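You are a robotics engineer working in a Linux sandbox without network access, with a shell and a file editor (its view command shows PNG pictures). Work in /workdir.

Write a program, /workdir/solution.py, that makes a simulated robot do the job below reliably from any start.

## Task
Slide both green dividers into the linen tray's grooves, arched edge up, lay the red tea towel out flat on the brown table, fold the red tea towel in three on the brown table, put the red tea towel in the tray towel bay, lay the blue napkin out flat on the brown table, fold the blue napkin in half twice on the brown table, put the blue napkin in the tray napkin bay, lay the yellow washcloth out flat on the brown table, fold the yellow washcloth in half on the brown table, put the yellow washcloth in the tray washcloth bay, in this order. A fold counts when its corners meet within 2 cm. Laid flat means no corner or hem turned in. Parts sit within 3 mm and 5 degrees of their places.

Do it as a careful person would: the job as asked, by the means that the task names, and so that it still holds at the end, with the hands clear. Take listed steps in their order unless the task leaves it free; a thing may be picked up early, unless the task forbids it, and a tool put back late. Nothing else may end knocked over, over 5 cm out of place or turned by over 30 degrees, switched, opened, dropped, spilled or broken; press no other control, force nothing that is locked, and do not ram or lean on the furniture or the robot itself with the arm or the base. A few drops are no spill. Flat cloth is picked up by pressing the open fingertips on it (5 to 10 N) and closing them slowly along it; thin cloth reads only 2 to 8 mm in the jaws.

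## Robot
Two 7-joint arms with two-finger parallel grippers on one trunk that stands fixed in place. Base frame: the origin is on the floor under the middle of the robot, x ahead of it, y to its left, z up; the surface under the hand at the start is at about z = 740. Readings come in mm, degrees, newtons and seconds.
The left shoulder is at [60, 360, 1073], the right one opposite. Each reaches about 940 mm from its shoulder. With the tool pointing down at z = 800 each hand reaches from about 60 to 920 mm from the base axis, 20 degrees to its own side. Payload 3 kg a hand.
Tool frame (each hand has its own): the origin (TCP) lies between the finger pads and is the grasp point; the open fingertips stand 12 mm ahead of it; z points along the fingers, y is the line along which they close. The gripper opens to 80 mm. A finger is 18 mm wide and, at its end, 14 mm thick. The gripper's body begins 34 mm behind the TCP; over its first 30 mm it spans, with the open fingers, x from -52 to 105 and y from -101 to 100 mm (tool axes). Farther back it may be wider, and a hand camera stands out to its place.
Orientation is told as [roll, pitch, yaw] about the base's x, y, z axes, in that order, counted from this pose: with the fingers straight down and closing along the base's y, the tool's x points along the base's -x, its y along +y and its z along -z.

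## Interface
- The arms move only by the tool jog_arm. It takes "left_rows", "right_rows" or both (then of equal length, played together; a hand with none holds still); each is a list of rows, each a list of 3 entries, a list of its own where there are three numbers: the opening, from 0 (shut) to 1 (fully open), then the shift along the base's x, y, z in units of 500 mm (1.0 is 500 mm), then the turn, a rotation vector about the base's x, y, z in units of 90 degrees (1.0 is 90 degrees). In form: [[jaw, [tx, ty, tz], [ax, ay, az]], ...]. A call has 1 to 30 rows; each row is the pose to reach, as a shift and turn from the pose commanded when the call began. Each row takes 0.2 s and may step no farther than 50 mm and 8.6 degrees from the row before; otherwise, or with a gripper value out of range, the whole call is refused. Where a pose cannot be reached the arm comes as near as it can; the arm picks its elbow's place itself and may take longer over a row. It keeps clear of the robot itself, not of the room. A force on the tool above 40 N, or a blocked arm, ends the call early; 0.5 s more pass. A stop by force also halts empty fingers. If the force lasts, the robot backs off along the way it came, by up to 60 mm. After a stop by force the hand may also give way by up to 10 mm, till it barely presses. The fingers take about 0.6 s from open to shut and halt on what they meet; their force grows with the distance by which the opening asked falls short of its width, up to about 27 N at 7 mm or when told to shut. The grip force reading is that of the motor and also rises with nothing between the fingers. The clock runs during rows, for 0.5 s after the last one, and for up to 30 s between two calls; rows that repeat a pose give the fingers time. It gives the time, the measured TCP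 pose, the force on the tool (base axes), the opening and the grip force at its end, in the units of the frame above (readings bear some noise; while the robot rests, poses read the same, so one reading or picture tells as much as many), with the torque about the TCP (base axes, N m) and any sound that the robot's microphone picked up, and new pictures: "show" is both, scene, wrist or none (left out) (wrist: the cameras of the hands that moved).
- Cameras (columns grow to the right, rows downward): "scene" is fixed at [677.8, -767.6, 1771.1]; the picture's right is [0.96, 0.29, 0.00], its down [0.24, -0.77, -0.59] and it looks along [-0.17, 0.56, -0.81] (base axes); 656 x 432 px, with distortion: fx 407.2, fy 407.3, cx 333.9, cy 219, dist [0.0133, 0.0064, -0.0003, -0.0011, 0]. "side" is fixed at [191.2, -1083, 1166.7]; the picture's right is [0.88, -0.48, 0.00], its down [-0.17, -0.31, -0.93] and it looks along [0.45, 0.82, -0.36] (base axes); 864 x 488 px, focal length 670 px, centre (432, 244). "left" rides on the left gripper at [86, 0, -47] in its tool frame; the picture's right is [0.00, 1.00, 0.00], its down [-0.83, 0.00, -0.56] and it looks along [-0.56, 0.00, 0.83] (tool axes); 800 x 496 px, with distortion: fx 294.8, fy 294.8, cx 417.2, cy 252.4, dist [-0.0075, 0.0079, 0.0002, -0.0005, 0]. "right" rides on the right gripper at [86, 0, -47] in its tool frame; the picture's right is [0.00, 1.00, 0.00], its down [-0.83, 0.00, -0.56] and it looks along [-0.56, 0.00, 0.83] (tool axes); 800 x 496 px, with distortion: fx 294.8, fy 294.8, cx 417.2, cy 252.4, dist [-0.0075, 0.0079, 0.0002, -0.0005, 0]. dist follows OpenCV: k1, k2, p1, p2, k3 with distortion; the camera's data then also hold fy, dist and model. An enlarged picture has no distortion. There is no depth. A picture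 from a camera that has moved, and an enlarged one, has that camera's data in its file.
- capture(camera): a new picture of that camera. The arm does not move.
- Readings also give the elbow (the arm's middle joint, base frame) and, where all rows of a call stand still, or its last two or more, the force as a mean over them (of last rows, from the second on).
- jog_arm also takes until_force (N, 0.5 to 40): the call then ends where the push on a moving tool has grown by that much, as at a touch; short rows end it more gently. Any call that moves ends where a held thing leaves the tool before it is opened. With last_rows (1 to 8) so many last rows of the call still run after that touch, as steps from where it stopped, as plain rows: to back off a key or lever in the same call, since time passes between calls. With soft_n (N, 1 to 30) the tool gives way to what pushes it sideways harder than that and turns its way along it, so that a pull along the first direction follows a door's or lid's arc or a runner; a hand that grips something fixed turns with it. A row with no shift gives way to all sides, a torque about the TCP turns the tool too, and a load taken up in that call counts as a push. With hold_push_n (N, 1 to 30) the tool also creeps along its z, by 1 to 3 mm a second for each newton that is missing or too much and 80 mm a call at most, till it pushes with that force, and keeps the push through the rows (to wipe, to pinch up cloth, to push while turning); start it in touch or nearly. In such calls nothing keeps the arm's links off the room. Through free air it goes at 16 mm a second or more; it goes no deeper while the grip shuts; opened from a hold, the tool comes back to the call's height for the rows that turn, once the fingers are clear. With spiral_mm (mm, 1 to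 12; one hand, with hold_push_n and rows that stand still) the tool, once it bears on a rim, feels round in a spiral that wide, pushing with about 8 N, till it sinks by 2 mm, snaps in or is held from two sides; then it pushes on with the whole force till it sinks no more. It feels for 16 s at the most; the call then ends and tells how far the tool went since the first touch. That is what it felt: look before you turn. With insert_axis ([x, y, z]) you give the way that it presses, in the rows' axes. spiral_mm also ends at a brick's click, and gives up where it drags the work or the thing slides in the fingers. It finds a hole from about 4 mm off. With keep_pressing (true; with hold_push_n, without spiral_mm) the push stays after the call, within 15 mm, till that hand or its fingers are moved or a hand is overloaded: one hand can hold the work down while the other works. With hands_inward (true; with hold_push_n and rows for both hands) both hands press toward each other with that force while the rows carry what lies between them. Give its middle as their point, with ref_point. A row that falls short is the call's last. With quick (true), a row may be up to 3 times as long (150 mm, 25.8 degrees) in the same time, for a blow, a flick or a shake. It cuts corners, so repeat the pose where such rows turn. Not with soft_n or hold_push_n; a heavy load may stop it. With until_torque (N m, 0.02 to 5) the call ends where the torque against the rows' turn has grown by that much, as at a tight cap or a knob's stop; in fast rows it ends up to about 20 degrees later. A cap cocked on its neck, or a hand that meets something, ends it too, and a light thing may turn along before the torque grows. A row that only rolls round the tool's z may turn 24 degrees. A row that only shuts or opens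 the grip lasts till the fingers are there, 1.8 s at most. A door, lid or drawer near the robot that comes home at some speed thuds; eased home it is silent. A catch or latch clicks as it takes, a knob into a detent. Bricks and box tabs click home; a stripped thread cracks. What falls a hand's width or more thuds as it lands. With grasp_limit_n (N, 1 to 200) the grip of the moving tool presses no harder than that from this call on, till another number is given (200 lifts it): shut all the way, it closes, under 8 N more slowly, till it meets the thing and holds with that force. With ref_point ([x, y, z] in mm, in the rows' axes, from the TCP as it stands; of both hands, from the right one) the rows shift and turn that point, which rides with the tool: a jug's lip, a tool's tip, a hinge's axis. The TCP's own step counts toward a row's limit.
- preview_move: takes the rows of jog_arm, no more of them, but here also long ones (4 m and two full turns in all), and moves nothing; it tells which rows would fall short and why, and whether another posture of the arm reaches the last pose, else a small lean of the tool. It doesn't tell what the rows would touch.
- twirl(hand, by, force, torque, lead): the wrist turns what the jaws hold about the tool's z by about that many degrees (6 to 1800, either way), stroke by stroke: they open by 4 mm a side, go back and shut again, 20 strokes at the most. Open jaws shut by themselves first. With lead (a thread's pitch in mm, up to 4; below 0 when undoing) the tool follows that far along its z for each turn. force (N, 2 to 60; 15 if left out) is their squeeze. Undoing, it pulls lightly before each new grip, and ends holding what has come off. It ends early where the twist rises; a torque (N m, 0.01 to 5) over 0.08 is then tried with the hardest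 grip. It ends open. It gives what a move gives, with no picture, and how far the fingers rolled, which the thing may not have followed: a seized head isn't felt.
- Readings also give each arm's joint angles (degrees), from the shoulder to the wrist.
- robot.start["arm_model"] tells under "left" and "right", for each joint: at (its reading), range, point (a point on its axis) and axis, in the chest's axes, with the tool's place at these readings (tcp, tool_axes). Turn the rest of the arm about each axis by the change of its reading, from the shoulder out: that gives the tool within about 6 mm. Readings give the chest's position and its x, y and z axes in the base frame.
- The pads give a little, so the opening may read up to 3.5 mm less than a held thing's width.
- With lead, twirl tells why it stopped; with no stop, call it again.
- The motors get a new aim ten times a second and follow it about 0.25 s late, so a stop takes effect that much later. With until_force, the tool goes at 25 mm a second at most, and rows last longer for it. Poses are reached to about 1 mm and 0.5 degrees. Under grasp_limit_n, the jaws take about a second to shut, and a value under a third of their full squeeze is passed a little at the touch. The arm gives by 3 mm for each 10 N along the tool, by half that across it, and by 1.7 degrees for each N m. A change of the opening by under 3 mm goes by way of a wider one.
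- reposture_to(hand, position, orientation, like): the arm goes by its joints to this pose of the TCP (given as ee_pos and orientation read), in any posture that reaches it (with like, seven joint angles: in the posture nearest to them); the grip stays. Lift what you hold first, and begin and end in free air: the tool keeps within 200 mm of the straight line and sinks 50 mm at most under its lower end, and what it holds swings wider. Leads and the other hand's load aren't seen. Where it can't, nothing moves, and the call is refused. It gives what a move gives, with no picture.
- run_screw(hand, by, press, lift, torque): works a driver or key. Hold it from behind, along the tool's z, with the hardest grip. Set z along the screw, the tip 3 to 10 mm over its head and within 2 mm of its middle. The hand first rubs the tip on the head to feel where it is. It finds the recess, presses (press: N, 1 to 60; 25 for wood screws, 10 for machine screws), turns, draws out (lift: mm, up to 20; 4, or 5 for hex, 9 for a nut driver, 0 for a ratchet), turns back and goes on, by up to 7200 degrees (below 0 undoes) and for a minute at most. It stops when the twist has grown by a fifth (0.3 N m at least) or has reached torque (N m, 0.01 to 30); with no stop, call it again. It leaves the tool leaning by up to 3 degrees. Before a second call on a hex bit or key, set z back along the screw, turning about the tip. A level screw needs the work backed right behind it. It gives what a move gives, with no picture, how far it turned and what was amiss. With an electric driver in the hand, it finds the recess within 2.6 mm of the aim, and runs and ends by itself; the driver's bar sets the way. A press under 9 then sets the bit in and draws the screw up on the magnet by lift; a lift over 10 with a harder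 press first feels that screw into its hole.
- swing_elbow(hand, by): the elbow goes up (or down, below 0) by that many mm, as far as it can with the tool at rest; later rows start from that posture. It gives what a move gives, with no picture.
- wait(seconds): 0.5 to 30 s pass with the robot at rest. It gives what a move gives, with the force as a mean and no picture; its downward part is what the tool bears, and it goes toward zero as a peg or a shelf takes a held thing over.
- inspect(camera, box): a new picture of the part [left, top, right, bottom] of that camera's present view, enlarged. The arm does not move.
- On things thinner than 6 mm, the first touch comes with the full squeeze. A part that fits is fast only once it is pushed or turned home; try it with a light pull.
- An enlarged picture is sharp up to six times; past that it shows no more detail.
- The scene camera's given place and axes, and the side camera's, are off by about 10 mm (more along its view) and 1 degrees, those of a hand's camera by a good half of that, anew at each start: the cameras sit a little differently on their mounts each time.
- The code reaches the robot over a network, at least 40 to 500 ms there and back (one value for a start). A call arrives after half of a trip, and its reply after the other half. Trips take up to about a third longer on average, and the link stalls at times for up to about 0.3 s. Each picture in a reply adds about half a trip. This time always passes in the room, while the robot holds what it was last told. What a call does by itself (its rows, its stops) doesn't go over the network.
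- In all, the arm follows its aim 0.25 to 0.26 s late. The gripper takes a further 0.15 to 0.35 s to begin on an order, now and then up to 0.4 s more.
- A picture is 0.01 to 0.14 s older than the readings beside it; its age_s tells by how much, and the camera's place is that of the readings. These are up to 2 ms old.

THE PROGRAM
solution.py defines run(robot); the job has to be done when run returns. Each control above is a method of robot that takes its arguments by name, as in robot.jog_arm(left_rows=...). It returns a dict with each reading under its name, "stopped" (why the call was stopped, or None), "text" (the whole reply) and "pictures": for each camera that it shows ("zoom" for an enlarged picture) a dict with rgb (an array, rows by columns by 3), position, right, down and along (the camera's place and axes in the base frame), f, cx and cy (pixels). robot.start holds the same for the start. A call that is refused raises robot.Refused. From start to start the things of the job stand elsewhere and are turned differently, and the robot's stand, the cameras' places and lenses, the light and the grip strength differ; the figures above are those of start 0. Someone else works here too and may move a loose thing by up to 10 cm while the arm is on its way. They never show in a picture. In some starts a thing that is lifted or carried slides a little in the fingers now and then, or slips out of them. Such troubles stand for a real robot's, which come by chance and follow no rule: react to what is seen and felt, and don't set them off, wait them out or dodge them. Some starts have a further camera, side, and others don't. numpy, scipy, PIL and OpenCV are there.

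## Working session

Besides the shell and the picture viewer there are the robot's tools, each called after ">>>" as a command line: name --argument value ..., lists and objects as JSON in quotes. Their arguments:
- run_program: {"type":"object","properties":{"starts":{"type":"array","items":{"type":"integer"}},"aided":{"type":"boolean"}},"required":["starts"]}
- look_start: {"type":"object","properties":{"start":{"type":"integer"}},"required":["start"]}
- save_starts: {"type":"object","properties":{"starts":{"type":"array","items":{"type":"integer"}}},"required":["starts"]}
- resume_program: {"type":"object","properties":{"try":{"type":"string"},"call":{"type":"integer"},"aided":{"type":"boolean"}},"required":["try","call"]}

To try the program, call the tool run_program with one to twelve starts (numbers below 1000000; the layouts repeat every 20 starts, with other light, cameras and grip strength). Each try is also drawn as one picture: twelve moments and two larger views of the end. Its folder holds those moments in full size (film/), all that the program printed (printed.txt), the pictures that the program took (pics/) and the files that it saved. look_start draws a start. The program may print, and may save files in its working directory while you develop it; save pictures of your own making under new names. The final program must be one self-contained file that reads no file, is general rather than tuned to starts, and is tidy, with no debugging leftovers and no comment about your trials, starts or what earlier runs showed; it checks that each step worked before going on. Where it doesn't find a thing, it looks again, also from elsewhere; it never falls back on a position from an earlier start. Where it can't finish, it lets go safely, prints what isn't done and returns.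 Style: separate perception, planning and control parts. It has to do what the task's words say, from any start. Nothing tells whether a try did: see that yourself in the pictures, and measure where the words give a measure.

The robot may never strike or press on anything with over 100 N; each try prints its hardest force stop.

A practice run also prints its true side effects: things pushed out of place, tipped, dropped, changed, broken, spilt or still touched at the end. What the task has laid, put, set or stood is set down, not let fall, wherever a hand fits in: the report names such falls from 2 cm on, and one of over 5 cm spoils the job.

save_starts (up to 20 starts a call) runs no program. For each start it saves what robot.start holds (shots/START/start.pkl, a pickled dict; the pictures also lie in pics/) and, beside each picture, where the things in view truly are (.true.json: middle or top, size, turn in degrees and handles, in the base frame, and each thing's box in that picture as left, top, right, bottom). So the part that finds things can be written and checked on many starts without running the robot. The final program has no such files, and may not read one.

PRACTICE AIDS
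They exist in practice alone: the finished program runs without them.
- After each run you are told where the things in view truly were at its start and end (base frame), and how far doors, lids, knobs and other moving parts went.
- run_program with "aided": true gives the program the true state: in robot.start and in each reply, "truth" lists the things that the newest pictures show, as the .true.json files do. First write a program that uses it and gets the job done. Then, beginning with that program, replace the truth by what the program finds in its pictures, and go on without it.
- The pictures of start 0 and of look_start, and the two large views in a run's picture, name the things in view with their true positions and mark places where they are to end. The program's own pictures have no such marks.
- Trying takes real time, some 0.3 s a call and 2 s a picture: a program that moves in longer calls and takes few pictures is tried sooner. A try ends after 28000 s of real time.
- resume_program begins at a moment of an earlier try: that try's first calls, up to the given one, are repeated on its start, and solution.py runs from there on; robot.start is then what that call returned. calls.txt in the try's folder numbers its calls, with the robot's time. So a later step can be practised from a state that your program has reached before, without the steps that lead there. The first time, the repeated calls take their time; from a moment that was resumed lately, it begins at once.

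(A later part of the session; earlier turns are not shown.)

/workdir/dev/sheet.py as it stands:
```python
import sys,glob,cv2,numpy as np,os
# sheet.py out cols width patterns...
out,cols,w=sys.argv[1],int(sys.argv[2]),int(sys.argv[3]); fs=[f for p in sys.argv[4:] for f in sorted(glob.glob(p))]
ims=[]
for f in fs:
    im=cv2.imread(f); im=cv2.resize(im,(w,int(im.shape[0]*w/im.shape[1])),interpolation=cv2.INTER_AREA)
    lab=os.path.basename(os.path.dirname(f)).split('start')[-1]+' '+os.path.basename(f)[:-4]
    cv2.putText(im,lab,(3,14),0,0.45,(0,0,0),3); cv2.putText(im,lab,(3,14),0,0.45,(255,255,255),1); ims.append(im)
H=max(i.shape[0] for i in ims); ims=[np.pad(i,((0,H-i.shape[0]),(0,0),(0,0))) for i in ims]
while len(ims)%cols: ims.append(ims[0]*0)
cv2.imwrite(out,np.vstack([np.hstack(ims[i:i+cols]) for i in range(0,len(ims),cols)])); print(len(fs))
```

>>> run_program --starts '[0,5,6,7,10,11,17,15,16,1,3,8]' --aided true

```text
start 0: the program ran to its end; ended at 447 s after 178 calls; force stops 1, the hardest at 40 N; side effects: none; picture: runs/026_start0/film.png
truly, at the start (base frame, mm): tray divider middle [779.0, -143.0, 771.0], turned 1.0 degrees; tray divider middle [827.0, -142.0, 771.0], turned 1.0 degrees; red tea towel middle [449.0, 341.0, 761.0]; brown table top [655.0, -60.0, 740.0], turned 90.0 degrees; tray towel bay top [434.0, -480.0, 748.0], turned 90.0 degrees; blue napkin middle [675.0, 374.0, 756.0]; tray napkin bay top [625.0, -480.0, 748.0], turned 90.0 degrees; yellow washcloth middle [716.0, 123.0, 758.0]; tray washcloth bay top [817.0, -480.0, 748.0], turned 90.0 degrees; slotted rest middle [803.0, -142.0, 750.0], turned -89.0 degrees; linen tray middle [625.0, -480.0, 762.0], turned 0.0 degrees
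truly, at the end (base frame, mm): tray divider middle [779.0, -143.0, 771.0], turned 1.0 degrees; tray divider middle [827.0, -142.0, 771.0], turned 1.0 degrees; red tea towel middle [452.0, 483.0, 756.0]; brown table top [655.0, -60.0, 740.0], turned 90.0 degrees; tray towel bay top [434.0, -480.0, 748.0], turned 90.0 degrees; blue napkin middle [420.0, 26.0, 752.0]; tray napkin bay top [625.0, -480.0, 748.0], turned 90.0 degrees; yellow washcloth middle [715.0, 503.0, 762.0]; tray washcloth bay top [817.0, -480.0, 748.0], turned 90.0 degrees; slotted rest middle [803.0, -142.0, 750.0], turned -89.0 degrees; linen tray middle [625.0, -480.0, 762.0], turned 0.0 degrees

start 5: the program ran to its end; ended at 467 s after 188 calls; force stops 1, the hardest at 40 N; side effects: none; picture: runs/026_start5/film.png
truly, at the start (base frame, mm): tray divider middle [786.0, -131.0, 771.0], turned 2.0 degrees; tray divider middle [834.0, -129.0, 771.0], turned 2.0 degrees; red tea towel middle [449.0, 340.0, 761.0]; brown table top [655.0, -60.0, 740.0], turned 90.0 degrees; tray towel bay top [434.0, -480.0, 748.0], turned 90.0 degrees; blue napkin middle [675.0, 374.0, 756.0]; tray napkin bay top [625.0, -480.0, 748.0], turned 90.0 degrees; yellow washcloth middle [716.0, 122.0, 758.0]; tray washcloth bay top [817.0, -480.0, 748.0], turned 90.0 degrees; linen tray middle [625.0, -480.0, 762.0], turned 0.0 degrees; slotted rest middle [810.0, -130.0, 750.0], turned -88.0 degrees
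truly, at the end (base frame, mm): tray divider middle [786.0, -131.0, 771.0], turned 2.0 degrees; tray divider middle [834.0, -129.0, 771.0], turned 2.0 degrees; red tea towel middle [465.0, 495.0, 758.0]; brown table top [655.0, -60.0, 740.0], turned 90.0 degrees; tray towel bay top [434.0, -480.0, 748.0], turned 90.0 degrees; blue napkin middle [444.0, 12.0, 749.0]; tray napkin bay top [625.0, -480.0, 748.0], turned 90.0 degrees; yellow washcloth middle [711.0, 500.0, 761.0]; tray washcloth bay top [817.0, -480.0, 748.0], turned 90.0 degrees; slotted rest middle [810.0, -130.0, 750.0], turned -88.0 degrees; linen tray middle [625.0, -480.0, 762.0], turned 0.0 degrees

start 6: the program ran to its end; ended at 427 s after 174 calls; force stops 0; side effects: pressed on panelling with the arm or base; picture: runs/026_start6/film.png
truly, at the start (base frame, mm): tray divider middle [775.0, -142.0, 771.0], turned 16.0 degrees; tray divider middle [821.0, -129.0, 771.0], turned 16.0 degrees; red tea towel middle [449.0, 341.0, 761.0]; brown table top [655.0, -60.0, 740.0], turned 90.0 degrees; tray towel bay top [434.0, -480.0, 748.0], turned 90.0 degrees; blue napkin middle [675.0, 374.0, 756.0]; tray napkin bay top [625.0, -480.0, 748.0], turned 90.0 degrees; yellow washcloth middle [716.0, 123.0, 758.0]; tray washcloth bay top [817.0, -480.0, 748.0], turned 90.0 degrees; slotted rest middle [798.0, -136.0, 750.0], turned -74.0 degrees; linen tray middle [625.0, -480.0, 762.0], turned 0.0 degrees
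truly, at the end (base frame, mm): tray divider middle [775.0, -142.0, 771.0], turned 16.0 degrees; tray divider middle [821.0, -129.0, 771.0], turned 16.0 degrees; red tea towel middle [453.0, 485.0, 757.0]; brown table top [655.0, -60.0, 740.0], turned 90.0 degrees; tray towel bay top [434.0, -480.0, 748.0], turned 90.0 degrees; blue napkin middle [452.0, 0.0, 744.0]; tray napkin bay top [625.0, -480.0, 748.0], turned 90.0 degrees; yellow washcloth middle [712.0, 501.0, 762.0]; tray washcloth bay top [817.0, -480.0, 748.0], turned 90.0 degrees; slotted rest middle [798.0, -136.0, 750.0], turned -74.0 degrees; linen tray middle [625.0, -480.0, 762.0], turned 0.0 degrees

start 7: the program ran to its end; ended at 413 s after 165 calls; force stops 0; side effects: none; picture: runs/026_start7/film.png
truly, at the start (base frame, mm): tray divider middle [790.0, -138.0, 771.0], turned 7.0 degrees; tray divider middle [838.0, -132.0, 771.0], turned 7.0 degrees; red tea towel middle [449.0, 341.0, 761.0]; brown table top [655.0, -60.0, 740.0], turned 90.0 degrees; tray towel bay top [434.0, -480.0, 748.0], turned 90.0 degrees; blue napkin middle [675.0, 374.0, 756.0]; tray napkin bay top [625.0, -480.0, 748.0], turned 90.0 degrees; yellow washcloth middle [716.0, 123.0, 758.0]; tray washcloth bay top [817.0, -480.0, 748.0], turned 90.0 degrees; linen tray middle [625.0, -480.0, 762.0], turned 0.0 degrees; slotted rest middle [814.0, -135.0, 750.0], turned -83.0 degrees
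truly, at the end (base frame, mm): tray divider middle [790.0, -138.0, 771.0], turned 7.0 degrees; tray divider middle [838.0, -132.0, 771.0], turned 7.0 degrees; red tea towel middle [463.0, 507.0, 759.0]; brown table top [655.0, -60.0, 740.0], turned 90.0 degrees; tray towel bay top [434.0, -480.0, 748.0], turned 90.0 degrees; blue napkin middle [439.0, 33.0, 747.0]; tray napkin bay top [625.0, -480.0, 748.0], turned 90.0 degrees; yellow washcloth middle [716.0, 500.0, 762.0]; tray washcloth bay top [817.0, -480.0, 748.0], turned 90.0 degrees; slotted rest middle [814.0, -135.0, 750.0], turned -83.0 degrees; linen tray middle [625.0, -480.0, 762.0], turned 0.0 degrees

start 10: the program ran to its end; ended at 479 s after 190 calls; force stops 1, the hardest at 40 N; side effects: none; picture: runs/026_start10/film.png
truly, at the start (base frame, mm): tray divider middle [765.0, -152.0, 771.0], turned -9.0 degrees; tray divider middle [812.0, -159.0, 771.0], turned -9.0 degrees; red tea towel middle [449.0, 340.0, 761.0]; brown table top [655.0, -60.0, 740.0], turned 90.0 degrees; tray towel bay top [434.0, -480.0, 748.0], turned 90.0 degrees; blue napkin middle [675.0, 374.0, 756.0]; tray napkin bay top [625.0, -480.0, 748.0], turned 90.0 degrees; yellow washcloth middle [716.0, 122.0, 758.0]; tray washcloth bay top [817.0, -480.0, 748.0], turned 90.0 degrees; linen tray middle [625.0, -480.0, 762.0], turned 0.0 degrees; slotted rest middle [789.0, -156.0, 750.0], turned -99.0 degrees
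truly, at the end (base frame, mm): tray divider middle [765.0, -152.0, 771.0], turned -9.0 degrees; tray divider middle [812.0, -159.0, 771.0], turned -9.0 degrees; red tea towel middle [464.0, 479.0, 758.0]; brown table top [655.0, -60.0, 740.0], turned 90.0 degrees; tray towel bay top [434.0, -480.0, 748.0], turned 90.0 degrees; blue napkin middle [418.0, 21.0, 746.0]; tray napkin bay top [625.0, -480.0, 748.0], turned 90.0 degrees; yellow washcloth middle [715.0, 501.0, 760.0]; tray washcloth bay top [817.0, -480.0, 748.0], turned 90.0 degrees; slotted rest middle [789.0, -156.0, 750.0], turned -99.0 degrees; linen tray middle [625.0, -480.0, 762.0], turned 0.0 degrees

start 11: the program ran to its end; ended at 445 s after 183 calls; force stops 1, the hardest at 40 N; side effects: none; picture: runs/026_start11/film.png
truly, at the start (base frame, mm): tray divider middle [762.0, -142.0, 771.0], turned 16.0 degrees; tray divider middle [808.0, -129.0, 771.0], turned 16.0 degrees; red tea towel middle [449.0, 341.0, 761.0]; brown table top [655.0, -60.0, 740.0], turned 90.0 degrees; tray towel bay top [434.0, -480.0, 748.0], turned 90.0 degrees; blue napkin middle [675.0, 374.0, 756.0]; tray napkin bay top [625.0, -480.0, 748.0], turned 90.0 degrees; yellow washcloth middle [716.0, 123.0, 758.0]; tray washcloth bay top [817.0, -480.0, 748.0], turned 90.0 degrees; slotted rest middle [785.0, -136.0, 750.0], turned -74.0 degrees; linen tray middle [625.0, -480.0, 762.0], turned 0.0 degrees
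truly, at the end (base frame, mm): tray divider middle [762.0, -142.0, 771.0], turned 16.0 degrees; tray divider middle [808.0, -129.0, 771.0], turned 16.0 degrees; red tea towel middle [465.0, 514.0, 760.0]; brown table top [655.0, -60.0, 740.0], turned 90.0 degrees; tray towel bay top [434.0, -480.0, 748.0], turned 90.0 degrees; blue napkin middle [428.0, 29.0, 745.0]; tray napkin bay top [625.0, -480.0, 748.0], turned 90.0 degrees; yellow washcloth middle [724.0, 497.0, 762.0]; tray washcloth bay top [817.0, -480.0, 748.0], turned 90.0 degrees; slotted rest middle [785.0, -136.0, 750.0], turned -74.0 degrees; linen tray middle [625.0, -480.0, 762.0], turned 0.0 degrees

start 17: the program ran to its end; ended at 482 s after 175 calls; force stops 0; side effects: none; picture: runs/026_start17/film.png
truly, at the start (base frame, mm): tray divider middle [763.0, -152.0, 771.0], turned -6.0 degrees; tray divider middle [811.0, -157.0, 771.0], turned -6.0 degrees; red tea towel middle [449.0, 341.0, 761.0]; brown table top [655.0, -60.0, 740.0], turned 90.0 degrees; tray towel bay top [434.0, -480.0, 748.0], turned 90.0 degrees; blue napkin middle [675.0, 374.0, 756.0]; tray napkin bay top [625.0, -480.0, 748.0], turned 90.0 degrees; yellow washcloth middle [716.0, 123.0, 758.0]; tray washcloth bay top [817.0, -480.0, 748.0], turned 90.0 degrees; linen tray middle [625.0, -480.0, 762.0], turned 0.0 degrees; slotted rest middle [787.0, -154.0, 750.0], turned -96.0 degrees
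truly, at the end (base frame, mm): tray divider middle [763.0, -152.0, 771.0], turned -6.0 degrees; tray divider middle [811.0, -157.0, 771.0], turned -6.0 degrees; red tea towel middle [458.0, 491.0, 758.0]; brown table top [655.0, -60.0, 740.0], turned 90.0 degrees; tray towel bay top [434.0, -480.0, 748.0], turned 90.0 degrees; blue napkin middle [439.0, 38.0, 749.0]; tray napkin bay top [625.0, -480.0, 748.0], turned 90.0 degrees; yellow washcloth middle [725.0, 499.0, 760.0]; tray washcloth bay top [817.0, -480.0, 748.0], turned 90.0 degrees; slotted rest middle [787.0, -154.0, 750.0], turned -96.0 degrees; linen tray middle [625.0, -480.0, 762.0], turned 0.0 degrees

start 15: the program ran to its end; ended at 438 s after 162 calls; force stops 0; side effects: none; picture: runs/026_start15/film.png
truly, at the start (base frame, mm): tray divider middle [719.0, -132.0, 771.0], turned -6.0 degrees; tray divider middle [767.0, -137.0, 771.0], turned -6.0 degrees; red tea towel middle [449.0, 341.0, 761.0]; brown table top [655.0, -60.0, 740.0], turned 90.0 degrees; tray towel bay top [434.0, -480.0, 748.0], turned 90.0 degrees; blue napkin middle [675.0, 374.0, 756.0]; tray napkin bay top [625.0, -480.0, 748.0], turned 90.0 degrees; yellow washcloth middle [716.0, 123.0, 758.0]; tray washcloth bay top [817.0, -480.0, 748.0], turned 90.0 degrees; slotted rest middle [743.0, -135.0, 750.0], turned -96.0 degrees; linen tray middle [625.0, -480.0, 762.0], turned 0.0 degrees
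truly, at the end (base frame, mm): tray divider middle [719.0, -132.0, 771.0], turned -6.0 degrees; tray divider middle [767.0, -137.0, 771.0], turned -6.0 degrees; red tea towel middle [476.0, 458.0, 764.0]; brown table top [655.0, -60.0, 740.0], turned 90.0 degrees; tray towel bay top [434.0, -480.0, 748.0], turned 90.0 degrees; blue napkin middle [453.0, 17.0, 744.0]; tray napkin bay top [625.0, -480.0, 748.0], turned 90.0 degrees; yellow washcloth middle [724.0, 497.0, 760.0]; tray washcloth bay top [817.0, -480.0, 748.0], turned 90.0 degrees; slotted rest middle [743.0, -135.0, 750.0], turned -96.0 degrees; linen tray middle [625.0, -480.0, 762.0], turned 0.0 degrees

start 16: the program ran to its end; ended at 554 s after 200 calls; force stops 0; side effects: none; picture: runs/026_start16/film.png
truly, at the start (base frame, mm): tray divider middle [715.0, -157.0, 771.0], turned 27.0 degrees; tray divider middle [758.0, -136.0, 771.0], turned 27.0 degrees; red tea towel middle [449.0, 340.0, 761.0]; brown table top [655.0, -60.0, 740.0], turned 90.0 degrees; tray towel bay top [434.0, -480.0, 748.0], turned 90.0 degrees; blue napkin middle [675.0, 374.0, 756.0]; tray napkin bay top [625.0, -480.0, 748.0], turned 90.0 degrees; yellow washcloth middle [716.0, 122.0, 758.0]; tray washcloth bay top [817.0, -480.0, 748.0], turned 90.0 degrees; slotted rest middle [736.0, -147.0, 750.0], turned -63.0 degrees; linen tray middle [625.0, -480.0, 762.0], turned 0.0 degrees
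truly, at the end (base frame, mm): tray divider middle [715.0, -157.0, 771.0], turned 27.0 degrees; tray divider middle [758.0, -136.0, 771.0], turned 27.0 degrees; red tea towel middle [458.0, 504.0, 756.0]; brown table top [655.0, -60.0, 740.0], turned 90.0 degrees; tray towel bay top [434.0, -480.0, 748.0], turned 90.0 degrees; blue napkin middle [474.0, 23.0, 750.0]; tray napkin bay top [625.0, -480.0, 748.0], turned 90.0 degrees; yellow washcloth middle [717.0, 487.0, 759.0]; tray washcloth bay top [817.0, -480.0, 748.0], turned 90.0 degrees; slotted rest middle [736.0, -147.0, 750.0], turned -63.0 degrees; linen tray middle [625.0, -480.0, 762.0], turned 0.0 degrees

start 1: the program ran to its end; ended at 598 s after 270 calls; force stops 0; side effects: none; picture: runs/026_start1/film.png
truly, at the start (base frame, mm): tray divider middle [652.0, -155.0, 771.0], turned 9.0 degrees; tray divider middle [699.0, -147.0, 771.0], turned 9.0 degrees; red tea towel middle [449.0, 341.0, 761.0]; brown table top [655.0, -60.0, 740.0], turned 90.0 degrees; tray towel bay top [434.0, -480.0, 748.0], turned 90.0 degrees; blue napkin middle [675.0, 374.0, 756.0]; tray napkin bay top [625.0, -480.0, 748.0], turned 90.0 degrees; yellow washcloth middle [716.0, 123.0, 758.0]; tray washcloth bay top [817.0, -480.0, 748.0], turned 90.0 degrees; slotted rest middle [675.0, -151.0, 750.0], turned -81.0 degrees; linen tray middle [625.0, -480.0, 762.0], turned 0.0 degrees
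truly, at the end (base frame, mm): tray divider middle [724.0, -479.0, 774.0], turned 0.0 degrees; tray divider middle [528.0, -477.0, 774.0], turned 0.0 degrees; red tea towel middle [555.0, 209.0, 744.0]; brown table top [655.0, -60.0, 740.0], turned 90.0 degrees; tray towel bay top [434.0, -478.0, 748.0], turned 90.0 degrees; blue napkin middle [728.0, 520.0, 756.0]; tray napkin bay top [625.0, -478.0, 748.0], turned 90.0 degrees; yellow washcloth middle [459.0, 479.0, 759.0]; tray washcloth bay top [817.0, -479.0, 748.0], turned 90.0 degrees; slotted rest middle [684.0, -153.0, 750.0], turned -85.0 degrees; linen tray middle [625.0, -478.0, 762.0], turned 0.0 degrees
['two']=True
               ~~~~~~~~~^^^^^^^^^^^^^^^
  File "solution.py", line 2024, in _w
    r=g(*a,**k); after(r,*a,**k); return r
  File "solution.py", line 1880, in flatten
    raise Unfinished(f"the {cloth.name} would not lie flat")
<run_path>.Unfinished: the red tea towel would not lie flat

start 3: the program ran to its end; ended at 578 s after 220 calls; force stops 1, the hardest at 40 N; side effects: none; picture: runs/026_start3/film.png
truly, at the start (base frame, mm): tray divider middle [644.0, -118.0, 771.0], turned 0.0 degrees; tray divider middle [692.0, -118.0, 771.0], turned 0.0 degrees; red tea towel middle [449.0, 340.0, 761.0]; brown table top [655.0, -60.0, 740.0], turned 90.0 degrees; tray towel bay top [434.0, -480.0, 748.0], turned 90.0 degrees; blue napkin middle [675.0, 374.0, 756.0]; tray napkin bay top [625.0, -480.0, 748.0], turned 90.0 degrees; yellow washcloth middle [716.0, 122.0, 758.0]; tray washcloth bay top [817.0, -480.0, 748.0], turned 90.0 degrees; slotted rest middle [668.0, -118.0, 750.0], turned -90.0 degrees; linen tray middle [625.0, -480.0, 762.0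], turned 0.0 degrees
truly, at the end (base frame, mm): tray divider middle [724.0, -481.0, 774.0], turned 0.0 degrees; tray divider middle [527.0, -480.0, 774.0], turned 0.0 degrees; red tea towel middle [470.0, 179.0, 742.0]; brown table top [655.0, -60.0, 740.0], turned 90.0 degrees; tray towel bay top [434.0, -480.0, 748.0], turned 90.0 degrees; blue napkin middle [719.0, 519.0, 757.0]; tray napkin bay top [625.0, -480.0, 748.0], turned 90.0 degrees; yellow washcloth middle [446.0, 490.0, 760.0]; tray washcloth bay top [817.0, -480.0, 748.0], turned 90.0 degrees; slotted rest middle [669.0, -118.0, 750.0], turned -90.0 degrees
['two']=True
               ~~~~~~~~~^^^^^^^^^^^^^^^
  File "solution.py", line 2024, in _w
    r=g(*a,**k); after(r,*a,**k); return r
  File "solution.py", line 1880, in flatten
    raise Unfinished(f"the {cloth.name} would not lie flat")
<run_path>.Unfinished: the red tea towel would not lie flat

start 8: the program ran to its end; ended at 513 s after 218 calls; force stops 0; side effects: none; picture: runs/026_start8/film.png
truly, at the start (base frame, mm): tray divider middle [615.0, -160.0, 771.0], turned 20.0 degrees; tray divider middle [661.0, -144.0, 771.0], turned 20.0 degrees; red tea towel middle [449.0, 340.0, 761.0]; brown table top [655.0, -60.0, 740.0], turned 90.0 degrees; tray towel bay top [434.0, -480.0, 748.0], turned 90.0 degrees; blue napkin middle [675.0, 374.0, 756.0]; tray napkin bay top [625.0, -480.0, 748.0], turned 90.0 degrees; yellow washcloth middle [716.0, 122.0, 758.0]; tray washcloth bay top [817.0, -480.0, 748.0], turned 90.0 degrees; slotted rest middle [638.0, -152.0, 750.0], turned -70.0 degrees; linen tray middle [625.0, -480.0, 762.0], turned 0.0 degrees
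truly, at the end (base frame, mm): tray divider middle [724.0, -481.0, 774.0], turned 0.0 degrees; tray divider middle [528.0, -481.0, 774.0], turned 0.0 degrees; red tea towel middle [426.0, -484.0, 754.0]; brown table top [655.0, -60.0, 740.0], turned 90.0 degrees; tray towel bay top [434.0, -480.0, 748.0], turned 90.0 degrees; blue napkin middle [725.0, 522.0, 758.0]; tray napkin bay top [625.0, -481.0, 748.0], turned 90.0 degrees; yellow washcloth middle [452.0, 498.0, 762.0]; tray washcloth bay top [817.0, -481.0, 748.0], turned 90.0 degrees; linen tray middle [625.0, -481.0, 762.0], turned 0.0 degrees; burner head middle [610.0, -950.0, 750.0], turned 130.0 degrees
```

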